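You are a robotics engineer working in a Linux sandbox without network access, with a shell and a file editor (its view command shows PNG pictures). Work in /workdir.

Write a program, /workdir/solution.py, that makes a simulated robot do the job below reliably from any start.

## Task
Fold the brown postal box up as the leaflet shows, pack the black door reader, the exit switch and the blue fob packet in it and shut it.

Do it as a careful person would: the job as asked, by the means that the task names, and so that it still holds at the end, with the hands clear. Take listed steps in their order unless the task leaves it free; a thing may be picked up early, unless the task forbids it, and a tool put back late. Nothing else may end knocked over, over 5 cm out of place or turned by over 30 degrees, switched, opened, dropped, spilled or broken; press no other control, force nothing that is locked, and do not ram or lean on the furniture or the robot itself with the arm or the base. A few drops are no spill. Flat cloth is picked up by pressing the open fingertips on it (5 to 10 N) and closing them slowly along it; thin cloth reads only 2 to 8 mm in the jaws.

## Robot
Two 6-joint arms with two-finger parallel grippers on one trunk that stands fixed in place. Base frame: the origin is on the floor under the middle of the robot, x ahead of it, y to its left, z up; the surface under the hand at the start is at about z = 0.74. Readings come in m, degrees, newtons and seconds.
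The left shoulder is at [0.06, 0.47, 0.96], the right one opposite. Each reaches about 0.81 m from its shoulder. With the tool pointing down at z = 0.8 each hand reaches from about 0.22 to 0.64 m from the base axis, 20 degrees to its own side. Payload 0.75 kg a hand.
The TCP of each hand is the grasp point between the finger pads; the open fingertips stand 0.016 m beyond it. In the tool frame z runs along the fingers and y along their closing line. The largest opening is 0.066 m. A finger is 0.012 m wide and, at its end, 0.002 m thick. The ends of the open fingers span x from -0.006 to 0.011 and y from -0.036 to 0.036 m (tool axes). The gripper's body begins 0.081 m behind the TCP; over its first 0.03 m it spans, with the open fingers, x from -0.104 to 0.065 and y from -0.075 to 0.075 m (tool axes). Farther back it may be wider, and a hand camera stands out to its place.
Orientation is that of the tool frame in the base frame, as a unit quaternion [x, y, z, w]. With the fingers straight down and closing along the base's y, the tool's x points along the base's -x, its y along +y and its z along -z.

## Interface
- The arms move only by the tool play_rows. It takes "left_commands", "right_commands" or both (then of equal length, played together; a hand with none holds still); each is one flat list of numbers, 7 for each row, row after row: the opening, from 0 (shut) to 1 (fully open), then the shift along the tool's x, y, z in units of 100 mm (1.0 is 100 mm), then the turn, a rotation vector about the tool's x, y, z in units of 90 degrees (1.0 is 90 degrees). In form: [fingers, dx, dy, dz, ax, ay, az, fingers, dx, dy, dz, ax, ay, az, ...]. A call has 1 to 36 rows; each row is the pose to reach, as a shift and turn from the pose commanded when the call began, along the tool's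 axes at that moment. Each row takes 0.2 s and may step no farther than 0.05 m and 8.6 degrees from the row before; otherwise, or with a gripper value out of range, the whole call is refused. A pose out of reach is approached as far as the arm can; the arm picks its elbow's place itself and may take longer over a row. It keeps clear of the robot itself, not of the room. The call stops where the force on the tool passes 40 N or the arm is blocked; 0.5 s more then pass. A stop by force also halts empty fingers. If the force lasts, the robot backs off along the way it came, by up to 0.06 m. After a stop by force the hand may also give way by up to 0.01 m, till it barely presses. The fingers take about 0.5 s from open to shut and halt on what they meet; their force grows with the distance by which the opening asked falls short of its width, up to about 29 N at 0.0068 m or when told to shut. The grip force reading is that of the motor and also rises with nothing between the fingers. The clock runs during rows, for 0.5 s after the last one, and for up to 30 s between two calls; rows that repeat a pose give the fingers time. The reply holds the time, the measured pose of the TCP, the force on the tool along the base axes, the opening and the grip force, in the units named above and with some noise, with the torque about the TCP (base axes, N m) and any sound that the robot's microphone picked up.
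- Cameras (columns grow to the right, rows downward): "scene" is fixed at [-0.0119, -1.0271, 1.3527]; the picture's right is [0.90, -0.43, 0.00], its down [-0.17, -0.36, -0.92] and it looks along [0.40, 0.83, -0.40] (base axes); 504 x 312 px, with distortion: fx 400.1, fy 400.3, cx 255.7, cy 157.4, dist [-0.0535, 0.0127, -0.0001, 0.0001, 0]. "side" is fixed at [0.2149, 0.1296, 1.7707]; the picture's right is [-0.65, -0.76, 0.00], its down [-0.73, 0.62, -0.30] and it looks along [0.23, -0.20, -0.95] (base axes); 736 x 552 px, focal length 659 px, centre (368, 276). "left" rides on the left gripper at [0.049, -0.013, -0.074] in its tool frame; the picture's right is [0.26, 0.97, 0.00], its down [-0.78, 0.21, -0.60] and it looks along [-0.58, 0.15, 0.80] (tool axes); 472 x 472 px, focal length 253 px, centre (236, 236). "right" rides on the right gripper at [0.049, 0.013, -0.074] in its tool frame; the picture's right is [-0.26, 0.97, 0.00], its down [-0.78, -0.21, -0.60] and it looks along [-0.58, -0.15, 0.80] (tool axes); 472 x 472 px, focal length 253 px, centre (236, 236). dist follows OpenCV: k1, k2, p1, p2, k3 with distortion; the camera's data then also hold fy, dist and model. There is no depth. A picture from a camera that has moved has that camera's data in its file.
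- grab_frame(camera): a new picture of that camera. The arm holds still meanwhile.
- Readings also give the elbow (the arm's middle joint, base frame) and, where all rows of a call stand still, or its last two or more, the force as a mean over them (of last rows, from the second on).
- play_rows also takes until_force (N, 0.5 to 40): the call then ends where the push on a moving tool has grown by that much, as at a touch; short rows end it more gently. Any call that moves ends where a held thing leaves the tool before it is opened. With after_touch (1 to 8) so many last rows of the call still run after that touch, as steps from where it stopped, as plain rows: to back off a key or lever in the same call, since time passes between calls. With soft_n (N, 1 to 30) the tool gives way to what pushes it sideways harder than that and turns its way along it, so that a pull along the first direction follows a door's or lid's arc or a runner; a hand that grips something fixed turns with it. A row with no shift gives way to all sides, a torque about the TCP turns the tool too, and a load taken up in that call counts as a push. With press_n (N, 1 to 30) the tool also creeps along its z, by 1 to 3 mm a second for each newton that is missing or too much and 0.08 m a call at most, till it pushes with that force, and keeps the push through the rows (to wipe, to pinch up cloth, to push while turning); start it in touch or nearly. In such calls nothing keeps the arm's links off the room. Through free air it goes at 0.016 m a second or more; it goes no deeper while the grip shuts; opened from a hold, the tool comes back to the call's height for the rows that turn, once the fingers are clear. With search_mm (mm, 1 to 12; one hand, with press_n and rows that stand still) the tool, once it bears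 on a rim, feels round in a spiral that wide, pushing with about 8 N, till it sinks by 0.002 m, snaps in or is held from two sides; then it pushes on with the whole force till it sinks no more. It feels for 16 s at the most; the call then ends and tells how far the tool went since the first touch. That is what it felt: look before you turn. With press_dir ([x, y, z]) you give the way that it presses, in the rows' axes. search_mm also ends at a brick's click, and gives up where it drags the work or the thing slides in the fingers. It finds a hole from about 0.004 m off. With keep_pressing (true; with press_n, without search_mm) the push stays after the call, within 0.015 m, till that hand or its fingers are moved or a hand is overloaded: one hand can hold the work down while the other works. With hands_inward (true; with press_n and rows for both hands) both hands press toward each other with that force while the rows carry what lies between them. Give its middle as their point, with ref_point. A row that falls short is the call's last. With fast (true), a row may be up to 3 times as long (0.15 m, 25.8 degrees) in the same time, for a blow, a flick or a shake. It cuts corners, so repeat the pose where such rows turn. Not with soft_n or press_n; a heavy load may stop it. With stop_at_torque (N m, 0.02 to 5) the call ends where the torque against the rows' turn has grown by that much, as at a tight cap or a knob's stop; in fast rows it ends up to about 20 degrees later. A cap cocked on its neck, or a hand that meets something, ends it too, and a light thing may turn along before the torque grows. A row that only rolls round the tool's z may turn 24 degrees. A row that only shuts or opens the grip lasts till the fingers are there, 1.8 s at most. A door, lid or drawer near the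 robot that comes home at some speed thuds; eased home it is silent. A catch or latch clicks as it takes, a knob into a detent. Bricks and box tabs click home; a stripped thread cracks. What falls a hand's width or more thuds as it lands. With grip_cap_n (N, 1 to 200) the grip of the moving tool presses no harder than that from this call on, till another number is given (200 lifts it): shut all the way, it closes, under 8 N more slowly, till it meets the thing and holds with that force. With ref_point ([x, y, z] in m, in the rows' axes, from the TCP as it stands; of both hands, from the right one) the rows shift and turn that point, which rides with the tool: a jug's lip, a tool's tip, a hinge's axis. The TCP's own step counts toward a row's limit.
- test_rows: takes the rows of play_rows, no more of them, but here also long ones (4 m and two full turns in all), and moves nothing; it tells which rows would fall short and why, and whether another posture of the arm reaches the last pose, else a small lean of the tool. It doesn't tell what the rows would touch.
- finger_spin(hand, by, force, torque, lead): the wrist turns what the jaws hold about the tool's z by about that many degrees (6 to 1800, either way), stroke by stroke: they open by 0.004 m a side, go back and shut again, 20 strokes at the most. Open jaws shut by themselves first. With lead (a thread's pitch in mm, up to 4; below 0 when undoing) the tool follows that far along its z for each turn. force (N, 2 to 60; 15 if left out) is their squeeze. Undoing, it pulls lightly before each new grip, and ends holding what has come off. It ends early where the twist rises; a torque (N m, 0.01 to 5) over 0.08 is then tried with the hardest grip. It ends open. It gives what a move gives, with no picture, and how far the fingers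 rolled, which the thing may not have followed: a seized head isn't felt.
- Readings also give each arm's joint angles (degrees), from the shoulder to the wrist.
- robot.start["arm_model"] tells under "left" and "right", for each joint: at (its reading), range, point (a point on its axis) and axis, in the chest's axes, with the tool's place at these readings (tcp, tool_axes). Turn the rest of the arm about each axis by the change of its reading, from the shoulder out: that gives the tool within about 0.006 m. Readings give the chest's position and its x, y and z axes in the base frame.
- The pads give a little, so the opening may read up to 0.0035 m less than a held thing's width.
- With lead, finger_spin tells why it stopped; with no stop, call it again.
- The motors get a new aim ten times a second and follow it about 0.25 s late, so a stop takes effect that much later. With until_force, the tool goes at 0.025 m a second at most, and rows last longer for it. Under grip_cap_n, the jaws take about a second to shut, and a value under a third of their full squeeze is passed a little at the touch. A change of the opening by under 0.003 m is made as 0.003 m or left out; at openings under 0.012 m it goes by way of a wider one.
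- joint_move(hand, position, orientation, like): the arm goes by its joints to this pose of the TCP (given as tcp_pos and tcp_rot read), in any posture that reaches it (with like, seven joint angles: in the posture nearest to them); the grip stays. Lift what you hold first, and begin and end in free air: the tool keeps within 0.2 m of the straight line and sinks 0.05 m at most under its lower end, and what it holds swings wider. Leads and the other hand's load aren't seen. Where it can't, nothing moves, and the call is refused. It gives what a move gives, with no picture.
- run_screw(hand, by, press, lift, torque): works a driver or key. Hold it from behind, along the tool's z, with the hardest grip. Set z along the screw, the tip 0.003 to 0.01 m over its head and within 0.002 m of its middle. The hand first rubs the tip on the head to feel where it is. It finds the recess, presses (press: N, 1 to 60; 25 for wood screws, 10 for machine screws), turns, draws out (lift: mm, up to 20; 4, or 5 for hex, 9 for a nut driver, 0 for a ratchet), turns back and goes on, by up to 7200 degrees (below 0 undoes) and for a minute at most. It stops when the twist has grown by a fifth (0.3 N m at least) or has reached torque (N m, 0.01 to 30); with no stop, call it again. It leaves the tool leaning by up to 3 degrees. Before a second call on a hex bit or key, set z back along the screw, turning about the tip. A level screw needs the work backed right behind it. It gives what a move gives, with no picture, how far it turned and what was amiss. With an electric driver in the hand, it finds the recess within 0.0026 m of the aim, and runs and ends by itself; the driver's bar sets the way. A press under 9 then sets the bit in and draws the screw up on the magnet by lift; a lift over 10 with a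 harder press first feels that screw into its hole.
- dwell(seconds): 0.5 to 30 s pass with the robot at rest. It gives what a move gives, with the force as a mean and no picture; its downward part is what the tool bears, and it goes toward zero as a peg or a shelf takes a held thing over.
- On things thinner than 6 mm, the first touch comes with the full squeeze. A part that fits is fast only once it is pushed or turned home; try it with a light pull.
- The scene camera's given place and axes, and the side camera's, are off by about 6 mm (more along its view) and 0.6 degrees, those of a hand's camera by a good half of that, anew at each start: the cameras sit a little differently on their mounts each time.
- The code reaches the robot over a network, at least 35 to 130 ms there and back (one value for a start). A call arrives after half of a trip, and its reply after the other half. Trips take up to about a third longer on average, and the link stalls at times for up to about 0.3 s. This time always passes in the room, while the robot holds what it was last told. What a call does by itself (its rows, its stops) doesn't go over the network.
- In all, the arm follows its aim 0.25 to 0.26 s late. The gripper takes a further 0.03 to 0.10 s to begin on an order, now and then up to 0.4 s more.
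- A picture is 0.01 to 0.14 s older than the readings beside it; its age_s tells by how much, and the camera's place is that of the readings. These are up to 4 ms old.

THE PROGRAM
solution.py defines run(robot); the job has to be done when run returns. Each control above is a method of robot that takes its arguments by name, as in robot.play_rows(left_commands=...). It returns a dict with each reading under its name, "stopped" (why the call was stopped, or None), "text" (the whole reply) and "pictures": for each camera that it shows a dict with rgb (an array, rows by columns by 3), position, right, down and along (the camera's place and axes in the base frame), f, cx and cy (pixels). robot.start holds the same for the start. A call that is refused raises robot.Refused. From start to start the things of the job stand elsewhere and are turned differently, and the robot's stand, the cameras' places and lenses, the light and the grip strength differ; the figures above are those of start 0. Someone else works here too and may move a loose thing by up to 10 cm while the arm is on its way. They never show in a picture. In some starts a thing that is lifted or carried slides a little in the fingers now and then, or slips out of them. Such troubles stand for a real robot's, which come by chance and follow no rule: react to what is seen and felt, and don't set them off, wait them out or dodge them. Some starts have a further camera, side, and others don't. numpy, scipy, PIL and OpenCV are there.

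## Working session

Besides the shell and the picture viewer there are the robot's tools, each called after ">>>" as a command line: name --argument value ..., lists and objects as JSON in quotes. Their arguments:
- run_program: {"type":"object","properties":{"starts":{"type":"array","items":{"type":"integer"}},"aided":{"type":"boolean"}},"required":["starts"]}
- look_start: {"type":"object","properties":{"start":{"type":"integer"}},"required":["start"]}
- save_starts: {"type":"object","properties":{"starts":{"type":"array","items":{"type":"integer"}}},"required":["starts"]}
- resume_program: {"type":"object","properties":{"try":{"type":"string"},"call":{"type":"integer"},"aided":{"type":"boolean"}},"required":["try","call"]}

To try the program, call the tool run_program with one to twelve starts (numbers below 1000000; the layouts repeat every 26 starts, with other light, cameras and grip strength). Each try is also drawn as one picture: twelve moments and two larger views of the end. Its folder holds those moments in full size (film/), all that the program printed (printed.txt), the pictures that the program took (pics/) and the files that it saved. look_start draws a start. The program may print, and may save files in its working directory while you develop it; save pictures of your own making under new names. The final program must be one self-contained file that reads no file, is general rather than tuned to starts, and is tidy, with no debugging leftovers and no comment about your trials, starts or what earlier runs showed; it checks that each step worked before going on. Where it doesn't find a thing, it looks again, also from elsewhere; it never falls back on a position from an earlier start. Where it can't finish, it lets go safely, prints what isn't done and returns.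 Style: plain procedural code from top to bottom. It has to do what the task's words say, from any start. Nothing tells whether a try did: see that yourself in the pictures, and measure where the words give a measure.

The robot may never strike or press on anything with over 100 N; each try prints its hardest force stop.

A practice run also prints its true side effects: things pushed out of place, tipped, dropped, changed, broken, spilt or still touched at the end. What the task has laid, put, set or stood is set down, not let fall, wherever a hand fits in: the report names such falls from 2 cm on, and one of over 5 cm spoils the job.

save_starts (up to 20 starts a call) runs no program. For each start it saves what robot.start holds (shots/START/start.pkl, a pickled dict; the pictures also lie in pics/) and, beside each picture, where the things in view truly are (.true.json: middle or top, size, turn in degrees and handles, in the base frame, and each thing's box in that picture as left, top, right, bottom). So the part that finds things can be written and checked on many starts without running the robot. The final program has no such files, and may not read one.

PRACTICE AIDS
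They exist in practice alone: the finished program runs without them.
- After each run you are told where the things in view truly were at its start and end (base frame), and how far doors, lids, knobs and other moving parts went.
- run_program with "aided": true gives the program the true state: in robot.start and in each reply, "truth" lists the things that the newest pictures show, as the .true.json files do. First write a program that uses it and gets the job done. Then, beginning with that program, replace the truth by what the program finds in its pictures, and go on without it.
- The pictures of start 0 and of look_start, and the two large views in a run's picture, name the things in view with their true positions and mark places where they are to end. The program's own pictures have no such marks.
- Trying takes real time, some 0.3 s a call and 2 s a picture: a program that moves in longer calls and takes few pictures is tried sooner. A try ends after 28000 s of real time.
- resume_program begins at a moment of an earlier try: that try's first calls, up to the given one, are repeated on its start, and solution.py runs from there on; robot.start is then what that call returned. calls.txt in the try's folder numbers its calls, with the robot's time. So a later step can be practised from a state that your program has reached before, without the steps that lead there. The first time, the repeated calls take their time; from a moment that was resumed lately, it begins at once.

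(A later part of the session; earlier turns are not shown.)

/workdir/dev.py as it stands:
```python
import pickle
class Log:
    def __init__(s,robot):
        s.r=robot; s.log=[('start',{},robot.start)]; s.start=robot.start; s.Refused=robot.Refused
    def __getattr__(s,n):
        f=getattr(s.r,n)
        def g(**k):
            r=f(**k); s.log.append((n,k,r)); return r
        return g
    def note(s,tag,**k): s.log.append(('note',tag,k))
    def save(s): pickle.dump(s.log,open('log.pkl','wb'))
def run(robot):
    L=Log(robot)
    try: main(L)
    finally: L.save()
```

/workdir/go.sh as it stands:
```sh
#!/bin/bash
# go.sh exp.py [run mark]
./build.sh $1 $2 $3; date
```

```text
truly, at the end (base frame, m): brown postal box middle [0.379, 0.06, 0.741], turned -180.0 degrees; black door reader middle [0.385, 0.017, 0.752], turned -180.0 degrees; exit switch middle [0.411, 0.085, 0.752], turned -90.0 degrees; blue fob packet middle [0.349, 0.085, 0.751], turned -90.0 degrees; order board middle [0.336, -0.381, 0.744], turned -84.0 degrees; brown postal box wall top middle [0.379, 0.138, 0.79], turned to 90.1 degrees (shut 90.0, open 0.0); brown postal box right front ear middle [0.316, 0.138, 0.766], turned to 89.6 degrees (shut 90.0, open 0.0); brown postal box front wall middle [0.379, 0.141, 0.766], turned to 89.4 degrees (shut 90.0, open 0.0); brown postal box inner wall middle [0.379, 0.134, 0.766], turned to 89.0 degrees (shut 90.0, open 0.0); brown postal box lid flap middle [0.379, 0.13, 0.767], turned to 86.1 degrees (shut 90.0, open 0.0); brown postal box left front ear middle [0.441, 0.138, 0.766], turned to 89.6 degrees (shut 90.0, open 0.0); brown postal box lid middle [0.379, 0.052, 0.788], turned to 93.6 degrees (shut 90.0, open 0.0); brown postal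 box right side middle [0.288, 0.059, 0.766], turned to 90.0 degrees (shut 90.0, open 0.0); brown postal box right lid wing middle [0.293, 0.055, 0.77], turned to 90.7 degrees (shut 90.0, open 0.0); brown postal box back wall middle [0.38, -0.023, 0.766], turned to 87.5 degrees (shut 90.0, open 0.0); brown postal box right back ear middle [0.315, -0.019, 0.765], turned to 89.5 degrees (shut 90.0, open 0.0)
truly, parts that move: brown postal box right back ear turns from 90 (shut) to 0 (open) degrees: 0 at the start, -70.8 to 154.2 on the way, 89.5 at the end; brown postal box right side turns from 90 (shut) to 0 (open) degrees: 0 at the start, 0 to 158.4 on the way, 90 at the end; brown postal box back wall turns from 90 (shut) to 0 (open) degrees: -0 at the start, -0.4 to 90.5 on the way, 87.5 at the end; brown postal box right lid wing turns from 90 (shut) to 0 (open) degrees: 0 at the start, 0 to 160.4 on the way, 90.7 at the end; brown postal box lid turns from 90 (shut) to 0 (open) degrees: 0 at the start, -0.8 to 93.6 on the way, 93.6 at the end; brown postal box right front ear turns from 90 (shut) to 0 (open) degrees: -0 at the start, -70.8 to 152.4 on the way, 89.6 at the end; brown postal box front wall turns from 90 (shut) to 0 (open) degrees: -0 at the start, -0.4 to 90.5 on the way, 89.4 at the end; brown postal box left back ear turns from 90 (shut) to 0 (open) degrees: 0 at the start, -74.4 to 152.4 on the way, 89.4 at the end
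The box is folded, packed and shut.

start 217: the program ran to its end; ended at 1034 s after 518 calls; force stops 0; side effects: none; picture: runs/081_start217/film.png
truly, at the start (base frame, m): brown postal box middle [0.4, 0.15, 0.741], turned -180.0 degrees; black door reader middle [0.469, -0.346, 0.757], turned -106.0 degrees; brown postal box inside top [0.4, 0.148, 0.743], turned -180.0 degrees; exit switch middle [0.387, -0.323, 0.757], turned -106.0 degrees; blue fob packet middle [0.307, -0.301, 0.756], turned -106.0 degrees; order board middle [0.382, -0.322, 0.744], turned -106.0 degrees; brown postal box back wall middle [0.4, 0.044, 0.741], turned to -0.0 degrees (shut 90.0, open 0.0); brown postal box right back ear middle [0.285, 0.044, 0.741], turned to 0.0 degrees (shut 90.0, open 0.0); brown postal box lid middle [0.4, -0.057, 0.741], turned to 0.0 degrees (shut 90.0, open 0.0); brown postal box right lid wing middle [0.295, -0.06, 0.741], turned to 0.0 degrees (shut 90.0, open 0.0); brown postal box right side middle [0.284, 0.15, 0.741], turned to 0.0 degrees (shut 90.0, open 0.0); brown postal box left back ear middle [0.515, 0.044, 0.741], turned to 0.0 degrees (shut 90.0, open 0.0); brown postal box left lid wing middle [0.505, -0.06, 0.741], turned to 0.0 degrees (shut 90.0, open 0.0); brown postal box left side middle [0.516, 0.15, 0.741], turned to 0.0 degrees (shut 90.0, open 0.0); brown postal box lid flap middle [0.4, -0.153, 0.741], turned to 0.0 degrees (shut 90.0, open 0.0); brown postal box front wall middle [0.4, 0.255, 0.741], turned to -0.0 degrees (shut 90.0, open 0.0)
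truly, at the end (base frame, m): brown postal box middle [0.371, 0.057, 0.741], turned 179.0 degrees; black door reader middle [0.369, 0.013, 0.752], turned 179.0 degrees; exit switch middle [0.405, 0.079, 0.752], turned -92.0 degrees; blue fob packet middle [0.34, 0.08, 0.751], turned -91.0 degrees; order board middle [0.382, -0.322, 0.744], turned -106.0 degrees; brown postal box wall top middle [0.373, 0.136, 0.789], turned to 91.0 degrees (shut 90.0, open 0.0); brown postal box right front ear middle [0.31, 0.137, 0.766], turned to 89.6 degrees (shut 90.0, open 0.0); brown postal box front wall middle [0.373, 0.139, 0.766], turned to 89.4 degrees (shut 90.0, open 0.0); brown postal box lid flap middle [0.372, 0.128, 0.777], turned to 88.9 degrees (shut 90.0, open 0.0); brown postal box inner wall middle [0.373, 0.132, 0.766], turned to 88.2 degrees (shut 90.0, open 0.0); brown postal box left front ear middle [0.435, 0.135, 0.766], turned to 89.6 degrees (shut 90.0, open 0.0); brown postal box lid middle [0.371, 0.05, 0.793], turned to 90.2 degrees (shut 90.0, open 0.0); brown postal box right lid wing middle [0.284, 0.055, 0.775], turned to 90.8 degrees (shut 90.0, open 0.0); brown postal box right side middle [0.28, 0.059, 0.766], turned to 90.0 degrees (shut 90.0, open 0.0); brown postal box back wall middle [0.37, -0.025, 0.766], turned to 87.2 degrees (shut 90.0, open 0.0); brown postal box right back ear middle [0.305, -0.02, 0.765], turned to 89.4 degrees (shut 90.0, open 0.0)
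truly, parts that move: brown postal box back wall turns from 90 (shut) to 0 (open) degrees: -0 at the start, -0.3 to 90.5 on the way, 87.2 at the end; brown postal box right back ear turns from 90 (shut) to 0 (open) degrees: 0 at the start, -68.4 to 153.6 on the way, 89.4 at the end; brown postal box lid turns from 90 (shut) to 0 (open) degrees: 0 at the start, -0.8 to 90.3 on the way, 90.2 at the end; brown postal box right lid wing turns from 90 (shut) to 0 (open) degrees: 0 at the start, 0 to 161.9 on the way, 90.8 at the end; brown postal box right side turns from 90 (shut) to 0 (open) degrees: 0 at the start, 0 to 157.6 on the way, 90 at the end; brown postal box left back ear turns from 90 (shut) to 0 (open) degrees: 0 at the start, -74.6 to 149.9 on the way, 89.4 at the end; brown postal box left lid wing turns from 90 (shut) to 0 (open) degrees: 0 at the start, 0 to 157.9 on the way, 94.1 at the end; brown postal box left side turns from 90 (shut) to 0 (open) degrees: 0 at the start, 0 to 159.6 on the way, 90 at the end
The box is folded, packed and shut.

start 218: the program ran to its end; ended at 1041 s after 517 calls; force stops 0; side effects: none; picture: runs/081_start218/film.png
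truly, at the start (base frame, m): brown postal box middle [0.45, 0.15, 0.741], turned -180.0 degrees; black door reader middle [0.536, -0.307, 0.757], turned -96.0 degrees; brown postal box inside top [0.45, 0.148, 0.743], turned -180.0 degrees; exit switch middle [0.452, -0.298, 0.757], turned -96.0 degrees; blue fob packet middle [0.369, -0.289, 0.756], turned -96.0 degrees; order board middle [0.447, -0.297, 0.744], turned -96.0 degrees; brown postal box lid flap middle [0.45, -0.153, 0.741], turned to 0.0 degrees (shut 90.0, open 0.0); brown postal box right back ear middle [0.335, 0.044, 0.741], turned to 0.0 degrees (shut 90.0, open 0.0); brown postal box right side middle [0.334, 0.15, 0.741], turned to 0.0 degrees (shut 90.0, open 0.0); brown postal box right lid wing middle [0.345, -0.06, 0.741], turned to 0.0 degrees (shut 90.0, open 0.0); brown postal box lid middle [0.45, -0.057, 0.741], turned to 0.0 degrees (shut 90.0, open 0.0); brown postal box right front ear middle [0.334, 0.257, 0.741], turned to -0.0 degrees (shut 90.0, open 0.0); brown postal box back wall middle [0.45, 0.044, 0.741], turned to -0.0 degrees (shut 90.0, open 0.0); brown postal box front wall middle [0.45, 0.255, 0.741], turned to -0.0 degrees (shut 90.0, open 0.0); brown postal box left lid wing middle [0.555, -0.06, 0.741], turned to 0.0 degrees (shut 90.0, open 0.0); brown postal box wall top middle [0.45, 0.283, 0.741], turned to -0.0 degrees (shut 90.0, open 0.0)
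truly, at the end (base frame, m): brown postal box middle [0.373, 0.064, 0.741], turned 179.0 degrees; black door reader middle [0.377, 0.02, 0.752], turned 179.0 degrees; exit switch middle [0.405, 0.092, 0.752], turned -91.0 degrees; blue fob packet middle [0.342, 0.087, 0.751], turned -91.0 degrees; order board middle [0.447, -0.297, 0.744], turned -96.0 degrees; brown postal box wall top middle [0.373, 0.143, 0.789], turned to 91.0 degrees (shut 90.0, open 0.0); brown postal box right front ear middle [0.311, 0.143, 0.766], turned to 89.6 degrees (shut 90.0, open 0.0); brown postal box front wall middle [0.373, 0.146, 0.766], turned to 89.4 degrees (shut 90.0, open 0.0); brown postal box lid flap middle [0.373, 0.134, 0.775], turned to 88.5 degrees (shut 90.0, open 0.0); brown postal box inner wall middle [0.373, 0.139, 0.766], turned to 88.1 degrees (shut 90.0, open 0.0); brown postal box left front ear middle [0.436, 0.142, 0.766], turned to 89.6 degrees (shut 90.0, open 0.0); brown postal box lid middle [0.373, 0.057, 0.792], turned to 90.8 degrees (shut 90.0, open 0.0); brown postal box right lid wing middle [0.286, 0.061, 0.774], turned to 91.0 degrees (shut 90.0, open 0.0); brown postal box right side middle [0.281, 0.065, 0.766], turned to 89.9 degrees (shut 90.0, open 0.0); brown postal box back wall middle [0.372, -0.019, 0.766], turned to 87.2 degrees (shut 90.0, open 0.0); brown postal box left lid wing middle [0.458, 0.06, 0.774], turned to 93.5 degrees (shut 90.0, open 0.0)
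truly, parts that move: brown postal box lid flap turns from 90 (shut) to 0 (open) degrees: 0 at the start, 0 to 131.3 on the way, 88.5 at the end; brown postal box right back ear turns from 90 (shut) to 0 (open) degrees: 0 at the start, -67.7 to 153.6 on the way, 89.4 at the end; brown postal box right side turns from 90 (shut) to 0 (open) degrees: 0 at the start, 0 to 157.4 on the way, 89.9 at the end; brown postal box right lid wing turns from 90 (shut) to 0 (open) degrees: 0 at the start, 0 to 162.6 on the way, 91 at the end; brown postal box lid turns from 90 (shut) to 0 (open) degrees: 0 at the start, -0.9 to 91.1 on the way, 90.8 at the end; brown postal box right front ear turns from 90 (shut) to 0 (open) degrees: -0 at the start, -67.7 to 155.9 on the way, 89.6 at the end; brown postal box back wall turns from 90 (shut) to 0 (open) degrees: -0 at the start, -0.6 to 90.5 on the way, 87.2 at the end; brown postal box front wall turns from 90 (shut) to 0 (open) degrees: -0 at the start, -0.6 to 90.6 on the way, 89.4 at the end
The box is folded, packed and shut.

start 219: the program ran to its end; ended at 1218 s after 614 calls; force stops 0; side effects: none; picture: runs/081_start219/film.png
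truly, at the start (base frame, m): brown postal box middle [0.395, 0.096, 0.741], turned 180.0 degrees; black door reader middle [0.488, -0.347, 0.757], turned -89.0 degrees; brown postal box inside top [0.395, 0.094, 0.743], turned 180.0 degrees; exit switch middle [0.403, -0.348, 0.757], turned -89.0 degrees; blue fob packet middle [0.32, -0.349, 0.756], turned -89.0 degrees; brown postal box lid flap middle [0.394, -0.207, 0.741], turned to 0.0 degrees (shut 90.0, open 0.0); order board middle [0.398, -0.348, 0.744], turned -89.0 degrees; brown postal box lid middle [0.394, -0.111, 0.741], turned to 0.0 degrees (shut 90.0, open 0.0); brown postal box right lid wing middle [0.289, -0.113, 0.741], turned to 0.0 degrees (shut 90.0, open 0.0); brown postal box left lid wing middle [0.5, -0.114, 0.741], turned to 0.0 degrees (shut 90.0, open 0.0); brown postal box right side middle [0.28, 0.096, 0.741], turned to 0.0 degrees (shut 90.0, open 0.0); brown postal box right back ear middle [0.279, -0.009, 0.741], turned to 0.0 degrees (shut 90.0, open 0.0); brown postal box back wall middle [0.395, -0.01, 0.741], turned to -0.0 degrees (shut 90.0, open 0.0); brown postal box right front ear middle [0.281, 0.204, 0.741], turned to -0.0 degrees (shut 90.0, open 0.0); brown postal box front wall middle [0.396, 0.201, 0.741], turned to -0.0 degrees (shut 90.0, open 0.0); brown postal box left back ear middle [0.51, -0.01, 0.741], turned to 0.0 degrees (shut 90.0, open 0.0)
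truly, at the end (base frame, m): brown postal box middle [0.381, 0.052, 0.741], turned 180.0 degrees; black door reader middle [0.386, 0.01, 0.752], turned 180.0 degrees; brown postal box inside top [0.381, 0.05, 0.743], turned 180.0 degrees; exit switch middle [0.414, 0.078, 0.752], turned -91.0 degrees; blue fob packet middle [0.352, 0.077, 0.751], turned -90.0 degrees; order board middle [0.399, -0.348, 0.744], turned -89.0 degrees; brown postal box wall top middle [0.382, 0.131, 0.79], turned to 90.5 degrees (shut 90.0, open 0.0); brown postal box right front ear middle [0.319, 0.131, 0.766], turned to 89.6 degrees (shut 90.0, open 0.0); brown postal box front wall middle [0.382, 0.134, 0.766], turned to 89.4 degrees (shut 90.0, open 0.0); brown postal box lid flap middle [0.382, 0.122, 0.773], turned to 87.9 degrees (shut 90.0, open 0.0); brown postal box inner wall middle [0.382, 0.127, 0.766], turned to 88.7 degrees (shut 90.0, open 0.0); brown postal box left front ear middle [0.444, 0.13, 0.766], turned to 89.6 degrees (shut 90.0, open 0.0); brown postal box lid middle [0.381, 0.045, 0.791], turned to 91.5 degrees (shut 90.0, open 0.0); brown postal box back wall middle [0.381, -0.031, 0.766], turned to 87.3 degrees (shut 90.0, open 0.0); brown postal box right lid wing middle [0.295, 0.049, 0.773], turned to 91.0 degrees (shut 90.0, open 0.0); brown postal box right side middle [0.29, 0.052, 0.766], turned to 90.0 degrees (shut 90.0, open 0.0)
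truly, parts that move: brown postal box lid flap turns from 90 (shut) to 0 (open) degrees: 0 at the start, 0 to 126.7 on the way, 87.9 at the end; brown postal box lid turns from 90 (shut) to 0 (open) degrees: 0 at the start, -0.8 to 91.5 on the way, 91.5 at the end; brown postal box right lid wing turns from 90 (shut) to 0 (open) degrees: 0 at the start, 0 to 162.6 on the way, 91 at the end; brown postal box left lid wing turns from 90 (shut) to 0 (open) degrees: 0 at the start, 0 to 159.5 on the way, 94.9 at the end; brown postal box right side turns from 90 (shut) to 0 (open) degrees: 0 at the start, 0 to 158.3 on the way, 90 at the end; brown postal box right back ear turns from 90 (shut) to 0 (open) degrees: 0 at the start, -70.6 to 154.8 on the way, 89.5 at the end; brown postal box back wall turns from 90 (shut) to 0 (open) degrees: -0 at the start, -0.7 to 90.5 on the way, 87.3 at the end; brown postal box right front ear turns from 90 (shut) to 0 (open) degrees: -0 at the start, -70.7 to 152.3 on the way, 89.6 at the end
The box is folded, packed and shut.

start 220: the program ran to its end; ended at 1229 s after 603 calls; force stops 0; side effects: none; picture: runs/081_start220/film.png
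truly, at the start (base frame, m): brown postal box middle [0.5, 0.2, 0.741], turned -180.0 degrees; black door reader middle [0.564, -0.238, 0.757], turned -72.0 degrees; brown postal box inside top [0.5, 0.198, 0.743], turned -180.0 degrees; exit switch middle [0.483, -0.263, 0.757], turned -72.0 degrees; blue fob packet middle [0.403, -0.288, 0.756], turned -72.0 degrees; brown postal box right back ear middle [0.385, 0.094, 0.741], turned to 0.0 degrees (shut 90.0, open 0.0); brown postal box right side middle [0.384, 0.2, 0.741], turned to 0.0 degrees (shut 90.0, open 0.0); brown postal box right lid wing middle [0.395, -0.01, 0.741], turned to 0.0 degrees (shut 90.0, open 0.0); brown postal box back wall middle [0.5, 0.094, 0.741], turned to -0.0 degrees (shut 90.0, open 0.0); order board middle [0.478, -0.265, 0.744], turned -72.0 degrees; brown postal box right front ear middle [0.384, 0.307, 0.741], turned to -0.0 degrees (shut 90.0, open 0.0); brown postal box lid middle [0.5, -0.007, 0.741], turned to 0.0 degrees (shut 90.0, open 0.0); brown postal box lid flap middle [0.5, -0.103, 0.741], turned to 0.0 degrees (shut 90.0, open 0.0); brown postal box front wall middle [0.5, 0.305, 0.741], turned to -0.0 degrees (shut 90.0, open 0.0); brown postal box wall top middle [0.5, 0.333, 0.741], turned to -0.0 degrees (shut 90.0, open 0.0); brown postal box left back ear middle [0.615, 0.094, 0.741], turned to 0.0 degrees (shut 90.0, open 0.0)
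truly, at the end (base frame, m): brown postal box middle [0.379, 0.056, 0.741], turned 179.0 degrees; black door reader middle [0.382, 0.006, 0.752], turned 179.0 degrees; exit switch middle [0.408, 0.08, 0.752], turned -90.0 degrees; blue fob packet middle [0.347, 0.077, 0.751], turned -91.0 degrees; order board middle [0.478, -0.265, 0.744], turned -72.0 degrees; brown postal box wall top middle [0.38, 0.134, 0.79], turned to 88.2 degrees (shut 90.0, open 0.0); brown postal box right front ear middle [0.318, 0.135, 0.766], turned to 89.6 degrees (shut 90.0, open 0.0); brown postal box front wall middle [0.381, 0.137, 0.766], turned to 89.4 degrees (shut 90.0, open 0.0); brown postal box lid flap middle [0.38, 0.126, 0.773], turned to 87.8 degrees (shut 90.0, open 0.0); brown postal box inner wall middle [0.38, 0.13, 0.766], turned to 91.0 degrees (shut 90.0, open 0.0); brown postal box left front ear middle [0.443, 0.133, 0.766], turned to 89.6 degrees (shut 90.0, open 0.0); brown postal box lid middle [0.379, 0.048, 0.791], turned to 91.6 degrees (shut 90.0, open 0.0); brown postal box right lid wing middle [0.292, 0.053, 0.773], turned to 90.6 degrees (shut 90.0, open 0.0); brown postal box right side middle [0.287, 0.057, 0.766], turned to 89.9 degrees (shut 90.0, open 0.0); brown postal box back wall middle [0.377, -0.027, 0.766], turned to 87.3 degrees (shut 90.0, open 0.0); brown postal box right back ear middle [0.313, -0.022, 0.766], turned to 89.4 degrees (shut 90.0, open 0.0)
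truly, parts that move: brown postal box right back ear turns from 90 (shut) to 0 (open) degrees: 0 at the start, -68.2 to 152.5 on the way, 89.4 at the end; brown postal box right side turns from 90 (shut) to 0 (open) degrees: 0 at the start, 0 to 157.6 on the way, 89.9 at the end; brown postal box right lid wing turns from 90 (shut) to 0 (open) degrees: 0 at the start, 0 to 163.6 on the way, 90.6 at the end; brown postal box back wall turns from 90 (shut) to 0 (open) degrees: -0 at the start, -1.2 to 90.5 on the way, 87.3 at the end; brown postal box right front ear turns from 90 (shut) to 0 (open) degrees: -0 at the start, -68.3 to 155.3 on the way, 89.6 at the end; brown postal box lid turns from 90 (shut) to 0 (open) degrees: 0 at the start, -0.8 to 91.6 on the way, 91.6 at the end; brown postal box lid flap turns from 90 (shut) to 0 (open) degrees: 0 at the start, 0 to 126.2 on the way, 87.8 at the end; brown postal box front wall turns from 90 (shut) to 0 (open) degrees: -0 at the start, -1.5 to 90.5 on the way, 89.4 at the end
The box is folded, packed and shut.

start 221: the program ran to its end; ended at 1136 s after 552 calls; force stops 0; side effects: none; picture: runs/081_start221/film.png
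truly, at the start (base frame, m): brown postal box middle [0.4, 0.1, 0.741], turned -180.0 degrees; black door reader middle [0.46, -0.322, 0.757], turned -82.0 degrees; brown postal box inside top [0.4, 0.098, 0.743], turned -180.0 degrees; exit switch middle [0.376, -0.333, 0.757], turned -82.0 degrees; blue fob packet middle [0.294, -0.344, 0.756], turned -82.0 degrees; order board middle [0.371, -0.334, 0.744], turned -82.0 degrees; brown postal box lid flap middle [0.4, -0.203, 0.741], turned to 0.0 degrees (shut 90.0, open 0.0); brown postal box right back ear middle [0.285, -0.006, 0.741], turned to 0.0 degrees (shut 90.0, open 0.0); brown postal box right side middle [0.284, 0.1, 0.741], turned to 0.0 degrees (shut 90.0, open 0.0); brown postal box back wall middle [0.4, -0.006, 0.741], turned to -0.0 degrees (shut 90.0, open 0.0); brown postal box right lid wing middle [0.295, -0.11, 0.741], turned to 0.0 degrees (shut 90.0, open 0.0); brown postal box lid middle [0.4, -0.107, 0.741], turned to 0.0 degrees (shut 90.0, open 0.0); brown postal box right front ear middle [0.284, 0.207, 0.741], turned to -0.0 degrees (shut 90.0, open 0.0); brown postal box front wall middle [0.4, 0.205, 0.741], turned to -0.0 degrees (shut 90.0, open 0.0); brown postal box left back ear middle [0.515, -0.006, 0.741], turned to 0.0 degrees (shut 90.0, open 0.0); brown postal box left lid wing middle [0.505, -0.11, 0.741], turned to 0.0 degrees (shut 90.0, open 0.0)
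truly, at the end (base frame, m): brown postal box middle [0.374, 0.052, 0.741], turned 179.0 degrees; black door reader middle [0.375, 0.008, 0.752], turned -180.0 degrees; brown postal box inside top [0.374, 0.05, 0.743], turned 179.0 degrees; exit switch middle [0.405, 0.077, 0.752], turned -90.0 degrees; blue fob packet middle [0.343, 0.076, 0.751], turned -90.0 degrees; order board middle [0.371, -0.334, 0.744], turned -82.0 degrees; brown postal box wall top middle [0.375, 0.13, 0.789], turned to 90.9 degrees (shut 90.0, open 0.0); brown postal box front wall middle [0.375, 0.134, 0.766], turned to 89.4 degrees (shut 90.0, open 0.0); brown postal box right front ear middle [0.312, 0.131, 0.766], turned to 89.6 degrees (shut 90.0, open 0.0); brown postal box lid flap middle [0.375, 0.122, 0.775], turned to 88.4 degrees (shut 90.0, open 0.0); brown postal box inner wall middle [0.375, 0.127, 0.766], turned to 88.3 degrees (shut 90.0, open 0.0); brown postal box left front ear middle [0.437, 0.13, 0.765], turned to 89.6 degrees (shut 90.0, open 0.0); brown postal box lid middle [0.374, 0.045, 0.792], turned to 90.9 degrees (shut 90.0, open 0.0); brown postal box back wall middle [0.373, -0.031, 0.766], turned to 87.2 degrees (shut 90.0, open 0.0); brown postal box right lid wing middle [0.287, 0.049, 0.774], turned to 90.5 degrees (shut 90.0, open 0.0); brown postal box right side middle [0.282, 0.053, 0.766], turned to 90.0 degrees (shut 90.0, open 0.0)
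truly, parts that move: brown postal box lid flap turns from 90 (shut) to 0 (open) degrees: 0 at the start, 0 to 126.9 on the way, 88.4 at the end; brown postal box right back ear turns from 90 (shut) to 0 (open) degrees: 0 at the start, -69.2 to 152.6 on the way, 89.4 at the end; brown postal box right side turns from 90 (shut) to 0 (open) degrees: 0 at the start, 0 to 157.9 on the way, 90 at the end; brown postal box back wall turns from 90 (shut) to 0 (open) degrees: -0 at the start, -0.4 to 90.5 on the way, 87.2 at the end; brown postal box right lid wing turns from 90 (shut) to 0 (open) degrees: 0 at the start, 0 to 161.6 on the way, 90.5 at the end; brown postal box lid turns from 90 (shut) to 0 (open) degrees: 0 at the start, -0.7 to 90.9 on the way, 90.9 at the end; brown postal box right front ear turns from 90 (shut) to 0 (open) degrees: -0 at the start, -69.2 to 153.6 on the way, 89.6 at the end; brown postal box front wall turns from 90 (shut) to 0 (open) degrees: -0 at the start, -0.6 to 90.6 on the way, 89.4 at the end
The box is folded, packed and shut.

start 222: the program ran to its end; ended at 1216 s after 604 calls; force stops 0; side effects: none; picture: runs/081_start222/film.png
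truly, at the start (base frame, m): brown postal box middle [0.45, 0.1, 0.741], turned -180.0 degrees; black door reader middle [0.424, -0.474, 0.757], turned -173.0 degrees; brown postal box inside top [0.45, 0.098, 0.743], turned -180.0 degrees; exit switch middle [0.413, -0.389, 0.757], turned -173.0 degrees; blue fob packet middle [0.403, -0.307, 0.756], turned -173.0 degrees; order board middle [0.412, -0.384, 0.744], turned -173.0 degrees; brown postal box lid flap middle [0.45, -0.203, 0.741], turned to 0.0 degrees (shut 90.0, open 0.0); brown postal box right back ear middle [0.335, -0.006, 0.741], turned to 0.0 degrees (shut 90.0, open 0.0); brown postal box right side middle [0.334, 0.1, 0.741], turned to 0.0 degrees (shut 90.0, open 0.0); brown postal box lid middle [0.45, -0.107, 0.741], turned to 0.0 degrees (shut 90.0, open 0.0); brown postal box right lid wing middle [0.345, -0.11, 0.741], turned to 0.0 degrees (shut 90.0, open 0.0); brown postal box right front ear middle [0.334, 0.207, 0.741], turned to -0.0 degrees (shut 90.0, open 0.0); brown postal box back wall middle [0.45, -0.006, 0.741], turned to -0.0 degrees (shut 90.0, open 0.0); brown postal box left lid wing middle [0.555, -0.11, 0.741], turned to 0.0 degrees (shut 90.0, open 0.0); brown postal box front wall middle [0.45, 0.205, 0.741], turned to -0.0 degrees (shut 90.0, open 0.0); brown postal box wall top middle [0.45, 0.233, 0.741], turned to -0.0 degrees (shut 90.0, open 0.0)
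truly, at the end (base frame, m): brown postal box middle [0.387, 0.059, 0.741], turned 179.0 degrees; black door reader middle [0.389, 0.013, 0.752], turned 179.0 degrees; brown postal box inside top [0.387, 0.058, 0.743], turned 179.0 degrees; exit switch middle [0.419, 0.078, 0.752], turned -90.0 degrees; blue fob packet middle [0.357, 0.081, 0.751], turned -90.0 degrees; order board middle [0.413, -0.384, 0.744], turned -173.0 degrees; brown postal box wall top middle [0.388, 0.138, 0.789], turned to 93.0 degrees (shut 90.0, open 0.0); brown postal box right front ear middle [0.326, 0.138, 0.766], turned to 89.6 degrees (shut 90.0, open 0.0); brown postal box front wall middle [0.388, 0.141, 0.766], turned to 89.4 degrees (shut 90.0, open 0.0); brown postal box lid flap middle [0.388, 0.13, 0.778], turned to 89.0 degrees (shut 90.0, open 0.0); brown postal box inner wall middle [0.388, 0.134, 0.766], turned to 86.1 degrees (shut 90.0, open 0.0); brown postal box left front ear middle [0.45, 0.137, 0.765], turned to 89.6 degrees (shut 90.0, open 0.0); brown postal box lid middle [0.387, 0.052, 0.793], turned to 89.9 degrees (shut 90.0, open 0.0); brown postal box right lid wing middle [0.3, 0.057, 0.775], turned to 90.4 degrees (shut 90.0, open 0.0); brown postal box right side middle [0.296, 0.06, 0.766], turned to 90.0 degrees (shut 90.0, open 0.0); brown postal box back wall middle [0.386, -0.023, 0.766], turned to 87.1 degrees (shut 90.0, open 0.0)
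truly, parts that move: brown postal box lid flap turns from 90 (shut) to 0 (open) degrees: 0 at the start, 0 to 133.3 on the way, 89 at the end; brown postal box right back ear turns from 90 (shut) to 0 (open) degrees: 0 at the start, -68.1 to 154 on the way, 89.4 at the end; brown postal box right side turns from 90 (shut) to 0 (open) degrees: 0 at the start, 0 to 157.6 on the way, 90 at the end; brown postal box lid turns from 90 (shut) to 0 (open) degrees: 0 at the start, -0.8 to 90.6 on the way, 89.9 at the end; brown postal box right lid wing turns from 90 (shut) to 0 (open) degrees: 0 at the start, 0 to 162.1 on the way, 90.4 at the end; brown postal box right front ear turns from 90 (shut) to 0 (open) degrees: -0 at the start, -68.2 to 151.2 on the way, 89.6 at the end; brown postal box back wall turns from 90 (shut) to 0 (open) degrees: -0 at the start, -0.7 to 90.5 on the way, 87.1 at the end; brown postal box left lid wing turns from 90 (shut) to 0 (open) degrees: 0 at the start, 0 to 156.5 on the way, 92.2 at the end
The box is folded, packed and shut.
```

```bash
cd /workdir; ls runs/081_start211 | head; head -c 1500 runs/081_start211/calls.txt; echo; for d in runs/081_*; do echo "$d $(grep -ci 'thud' $d/calls.txt) $(grep -ci 'stop' $d/calls.txt) $(cat $d/printed.txt | tr '\n' '|')"; done
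```

```text
calls.txt
film
film.png
pics
printed.txt
solution.py
1 1.5 s play_rows
2 3.3 s play_rows
3 4.1 s play_rows
4 4.2 s grab_frame
5 8.1 s play_rows
6 9.0 s play_rows
7 9.1 s grab_frame
8 13.4 s play_rows
9 14.2 s play_rows
10 14.3 s grab_frame
11 16.7 s play_rows
12 20.9 s play_rows
13 21.7 s play_rows
14 21.8 s grab_frame
15 26.2 s play_rows
16 27.2 s play_rows
17 27.3 s grab_frame
18 29.5 s play_rows
19 32.7 s play_rows
20 35.5 s play_rows
21 36.9 s play_rows
22 42.6 s play_rows
23 44.3 s play_rows
24 47.3 s play_rows
25 49.9 s play_rows
26 50.7 s play_rows
27 50.8 s grab_frame
28 53.5 s play_rows
29 56.5 s play_rows
30 57.9 s play_rows
31 59.9 s play_rows
32 61.5 s play_rows
33 64.5 s play_rows
34 67.2 s play_rows
35 68.0 s play_rows
36 68.1 s grab_frame
37 72.4 s play_rows
38 76.6 s play_rows
39 77.4 s play_rows
40 77.5 s grab_frame
41 81.9 s play_rows
42 82.7 s play_rows
43 82.8 s grab_frame
44 87.1 s play_rows
45 87.9 s play_rows
46 88.0 s grab_frame
47 90.5 s play_rows
48 91.3 s play_rows
49 91.5 s grab_frame
50 96.2 s play_rows
51 97.0 s play_rows
52 97.1 s grab_frame
53 99.7 s play_rows
54 103.9 s play_rows
55 104.7 s play_rows
56 104.8 s grab_frame
57 109.3 s play_rows
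58 110.1 s play_rows
59 110.2 s grab_frame
60 114.7 s play_rows
61 115.5 s play_rows
62 115.6 s grab_frame
63 117.8 s play_rows
64 118.6 s play_rows
65 118.7 s grab_frame
66 122.0 s play_rows
67 122.8 s play_rows
68 122.9 s grab_frame
69 126.8 s play_rows
70 131.3 s play_rows
71 132.1 s play_rows
72 134.5 s play_rows
73 135.4 s play_rows
74 138.4 s play_row
runs/081_start211 0 0 The box is folded, packed and shut.|
runs/081_start212 0 0 The box is folded, packed and shut.|
runs/081_start213 0 0 The box is folded, packed and shut.|
runs/081_start214 0 0 The box is folded, packed and shut.|
runs/081_start215 0 0 The box is folded, packed and shut.|
runs/081_start216 0 0 The box is folded, packed and shut.|
runs/081_start217 0 0 The box is folded, packed and shut.|
runs/081_start218 0 0 The box is folded, packed and shut.|
runs/081_start219 0 0 The box is folded, packed and shut.|
runs/081_start220 0 0 The box is folded, packed and shut.|
runs/081_start221 0 0 The box is folded, packed and shut.|
runs/081_start222 0 0 The box is folded, packed and shut.|
```

View /workdir/runs/081_start211/film.png

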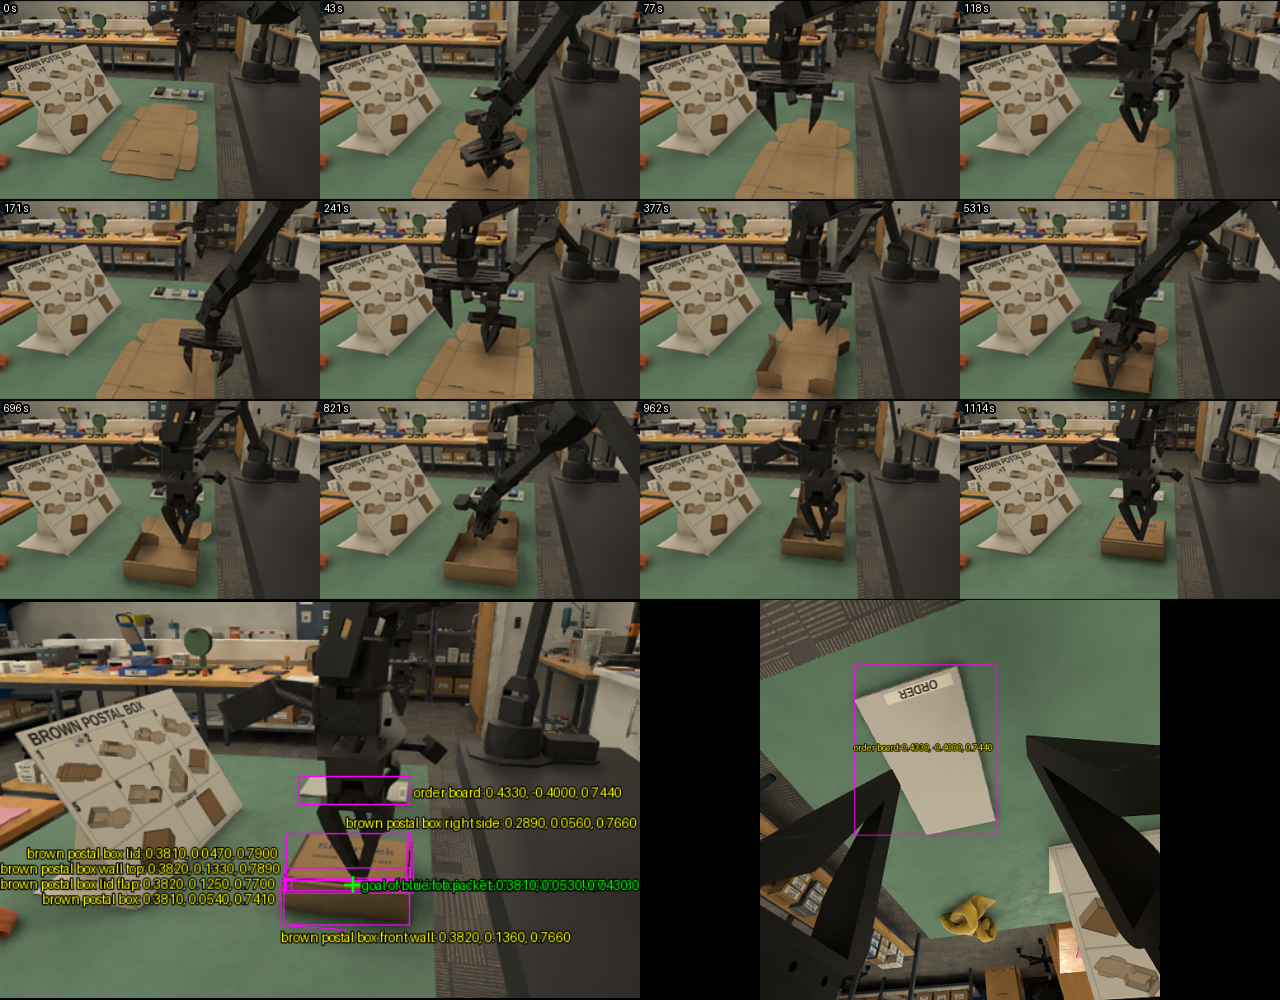

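```bash
cd /workdir && cat src/dev.py build.sh all.py tf.py; ./go.sh all.py
```

```text
import pickle, time
np.set_printoptions(precision=1,suppress=True,linewidth=170)
class Log:
    def __init__(s,robot):
        s.r=robot; s.log=[('start',{},robot.start)]; s.start=robot.start; s.Refused=robot.Refused; s.n=globals().get('N0',0)
    def __getattr__(s,n):
        f=getattr(s.r,n)
        def g(**k):
            r=f(**k); s.n+=1; s.log.append((n,k,r if n=='grab_frame' else {a:b for a,b in r.items() if a!='pictures'})); s.last=r; watch(r); return r
        return g
    def note(s,tag,**k): s.log.append(('note',tag,k))
    def save(s): pickle.dump(s.log,open('log.pkl','wb'))
def short(n): return n.replace('brown postal box','').strip().replace('right','near').replace('left','far').replace('lid wing','wing').replace('black ','').replace('blue ','')
def abbr(n): return ''.join(w[0] for w in n.split())
def truth(r=None): return {short(t['name']):t for t in (r or getattr(job.robot,'last',job.reply)).get('truth',[])}
OUT=[]; MUTE=set(); SEEN={}; HELP=False
def say(*a):
    OUT.append(f'[{job.robot.n}] '+' '.join(str(x) for x in a))
def watch(r):
    if r.get('stopped') and 'left the tool' not in r['stopped']: say('STOP',r['stopped'][:110])
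    if r.get('heard'): say('heard',r['heard'])
    for n,t in truth(r).items():
        if n in GOODS or n in('','order board'):
            c=np.array(t['centre'])
            if n in SEEN and np.linalg.norm(c-SEEN[n])>0.025 and min(np.linalg.norm(c-a.pose[:3,3]) for a in arms.values())>0.04 and not job.carrying and not getattr(job,'sliding',0): say('JUMP',n or 'box',(SEEN[n]*1000).round(),(c*1000).round(),t.get('yaw'),t.get('tilt'))
            SEEN[n]=c
def snapshot(): return pickle.dumps(({k:v for k,v in vars(job).items() if k not in('robot','reply','shots')},arms))
def mark(tag):
    job.robot.note('mark',name=tag,n=job.robot.n,state=snapshot()); say('MARK',tag,'t=%d'%job.reply['clock'])
def restore(robot):
    import base64
    j,a=pickle.loads(base64.b64decode(STATE)); vars(job).update(j); arms.update(a); job.reply=robot.start
def hand_spheres(hand,w):
    S=[(3-0.07*d,s*(w*500+1+0.21*d),17-d,5+0.27*d) for s in(-1,1) for d in (4,12,22,35,50,68,84)]
    S+=[(0,42,-90,30),(0,-42,-90,30),(0,0,-100,36),(0,0,-135,33),(0,0,-170,33),(0,0,-205,36),(-82,0,-105,30),(-45,0,-115,22),(52,-13 if hand=='left' else 13,-80,19)]
    return np.array(S)*MM
def arm_spheres(hand,q,w):
    a=arms[hand]; T=np.eye(4); P=[]
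    for j in range(6):
        P.append(apply(T,a.points[j])); T=T@hinge(a.points[j],a.axes[j],q[j]-a.at[j])
    S=hand_spheres(hand,w); S[:,:3]=apply(T@a.tool,S[:,:3])
    return np.vstack([S,[[*(P[2]+(P[4]-P[2])*t),0.033] for t in np.linspace(0,0.9,7)]])
def gap():
    A,B=[arm_spheres(h,arms[h].q+arms[h].offsets,arms[h].grip*JAWS) for h in HANDS]
    return round(1000*(np.linalg.norm(A[:,None,:3]-B[None,:,:3],axis=2)-A[:,None,3]-B[None,:,3]).min())
def true_angles(r=None): return {n:t['now'] for n,t in truth(r).items() if 'now' in t and n in PANELS}
def true_box(r=None):
    P,Q=[],[]; A={**job.angles,**true_angles(r)}; F=folded(A)
    for n,t in truth(r).items():
        if n=='': P.append([0,0]); Q.append(t['centre'][:2])
        if n in('front wall','back wall','near side','far side','lid','lid flap','wall top','inner wall'):
            P.append(apply(F[n],np.array([*PANELS[n][1],1.5])*MM)[:2]); Q.append(t['pivot'][:2])
    if len(P)<3: return None
    P,Q=np.array(P,float),np.array(Q,float)
    p,q=P-P.mean(0),Q-Q.mean(0); yaw=np.arctan2((p[:,0]*q[:,1]-p[:,1]*q[:,0]).sum(),(p*q).sum())
    return standing(*(Q.mean(0)-rot('z',np.degrees(yaw))[:2,:2]@P.mean(0)),yaw)
def rp(tag,h,*N):
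    if tag.split()[0] in MUTE and not job.reply['stopped']: tag='#'+tag
    a=arms[h]; A=true_angles(); b=truth().get('')
    say('  ',tag,*[' '.join('%.1f'%v for v in fingertip(h,s))+' |' for s in(-1,1)],'F',*a.force.round().astype(int),'g',job.reply[h+'_grasp_force'],[A.get(n) for n in N] or '',*(np.round(apply(inv(job.box)@job.to_cal,b['centre'])*1000).astype(int) if b and hasattr(job,'to_cal') else ''),('gap',gap()) if gap()<15 else '','ASTRAY' if a.astray else '')
CAL=[]
def rp_cal(hand,seen,fitted,error): CAL.append(f'{seen}/{fitted}/{error:.1f}')
def rp_packed(name,found):
    t=truth().get(name); b=true_box()
    say('packed',name,'seen',None if found is None else (place_of(inv(job.box)@found)*[1000,1000,57.3]).round(),'true',t and b is not None and (apply(inv(b),t['centre'])*1000).round(),t and (t['yaw'],t['tilt']))
_calibrate,_survey,_fit_box,_find_good,_bring_to=calibrate,survey,fit_box,find_good,bring_to
def calibrate(count):
    CAL.clear(); ok=_calibrate(count); b=true_box()
    if b is not None: job.to_cal=job.box@inv(b)
    say('cal',*CAL,place_of(job.box)*[1000,1000,57.3],'off',b is not None and (place_of(job.box)-place_of(b))*[1000,1000,57.3]); return ok
def bring_to(*a):
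    job.sliding=1; _bring_to(*a); job.sliding=0
def fit_box(shots,expected,steps,guess=()):
    job.robot.note('fit_box',state=snapshot(),shots=[{**vars(s),'rgb':s.rgb.astype(np.float16),'light':None} for s in shots],expected=expected,steps=steps,guess=guess,truth=job.robot.last.get('truth'),n=job.robot.n)
    place,angles,agrees=_fit_box(shots,expected,steps,guess); b=true_box()
    if not hasattr(job,'to_cal') or CAL_BUSY(): return place,angles,agrees
    A=true_angles(); off=(place_of(place)-place_of(job.to_cal@b))*[1000,1000,57.3] if b is not None else np.zeros(3)
    bad={n:v for n,v in A.items() if abs(angles[n]-v)>4}
    say('see',shots[0].hand[0],(place_of(place)*[1000,1000,57.3]).round().astype(int),'err',off,*[f'{abbr(n)}={angles[n]:.0f}'+(f'({A[n]:.0f})' if n in A else '') for n in angles if n in expected or n in bad],'q %d %.2f'%job.quality,'' if agrees>AGREED else 'no' if guess or job.angles['back wall']>25 and expected.get('lid') else 'DISAGREES',('gap',gap()) if gap()<15 else '')
    if HELP and b is not None:
        if np.abs(off*[1,1,2.5]).max()>4 or not agrees: place,agrees=job.to_cal@b,True; say('HELPED')
        angles={**angles,**{n:v for n,v in bad.items() if abs(angles[n]-v)>7}}
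    return place,angles,agrees
def CAL_BUSY():
    import sys; return sys._getframe(2).f_code.co_name not in('survey','<genexpr>')
def find_good(shot,name,near,within):
    job.robot.note('find_good',state=snapshot(),shot={**vars(shot),'rgb':shot.rgb.astype(np.float16),'light':None},name=name,near=near,within=within,truth=job.robot.last.get('truth'),n=job.robot.n)
    T=_find_good(shot,name,near,within); t=truth().get(name)
    say('good',abbr(name),None if T is None else (T[:3,3]*1000).round(),'err',t and T is not None and ((T[:3,3]-apply(job.to_cal,t['centre'])+[0,0,.009])*1000).round(),t and T is not None and round((np.degrees(place_of(T)[2])-t['yaw']+90)%180-90),'q %.2f'%job.quality[0])
    return T
def steps_from(first,last=99):
    for i,(name,step) in list(enumerate(STEPS))[first:last+1]:
        for _ in range(4):
            if attempt(step): break
            say('AGAIN',name)
        else: let_go(); raise Trouble(name)
        mark('s%d'%i)
def print(*a): say('PRINT',*a)
def run(robot):
    L=Log(robot); job.robot=L
    try:
        if 'STATE' in globals(): restore(L)
        else: begin(L)
        main(L)
    except Exception:
        import traceback; say(traceback.format_exc()[-500:])
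    finally:
        L.save(); open('out.txt','w').write('\n'.join(OUT)+'\n')
#!/bin/bash
# build.sh exp.py [run_dir mark]
cd /workdir
cat src/[a-z]_*.py > solution.py
if [ -n "$2" ]; then python3 - "$2" "$3" >> solution.py <<'PY'
import pickle,sys,base64
L=pickle.load(open(sys.argv[1]+'/log.pkl','rb'))
m=[r for n,k,r in L if n=='note' and k=='mark' and r['name']==sys.argv[2]][-1]
print('STATE =',repr(base64.b64encode(m['state']).decode())); print('N0 =',m['n']); print('resume call',m['n'],file=sys.stderr)
PY
fi
cat src/dev.py $1 >> solution.py
python3 -m py_compile solution.py
def main(robot):
    MUTE.update(['press','squeeze','lifted','forked','swept','firm'])
    steps_from(0)
# python3 tf.py 059_start57 a b hand names... : fingertips in the true box frame, call by call
exec(open('lib.py').read())
d=glob.glob(f'runs/{sys.argv[1]}*')[0]; a,b=int(sys.argv[2]),int(sys.argv[3]); h={'l':'left','r':'right'}[sys.argv[4]]; names=sys.argv[5:]
L=pickle.load(open(d+'/log.pkl','rb')); src=open(d+'/solution.py').read()
n=int(src.split('\nN0 = ')[1].split()[0]) if '\nN0 = ' in src else 0
st=[r for k,t,r in L if k=='note' and 'state' in r]
job.reply=L[0][2]
r=([r for r in st if r['n']<=a] or st)[-1]; j,A=pickle.loads(r['state']); vars(job).update(j); arms.update(A)
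for k,arg,r in L[1:]:
    if k=='note': continue
    n+=1
    if a<=n<=b and k!='grab_frame':
        take_readings(r); B,_,TT=truth_of(r)
        if B is not None: job.box=B
        T={ab(k):t for k,t in TT.items()}
        print(n,k[:2],*[' '.join('%.1f'%v for v in fingertip(h,s))+' |' for s in(-1,1)],'F',*arms[h].force.round().astype(int),'g',r[h+'_grasp_force'],[T.get(x,{}).get('now',T.get(x,{}).get('centre')) for x in names],(place_of(job.box)*[1000,1000,57.3]).round(),(r.get('stopped') or '')[:40])
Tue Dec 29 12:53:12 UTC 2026
```

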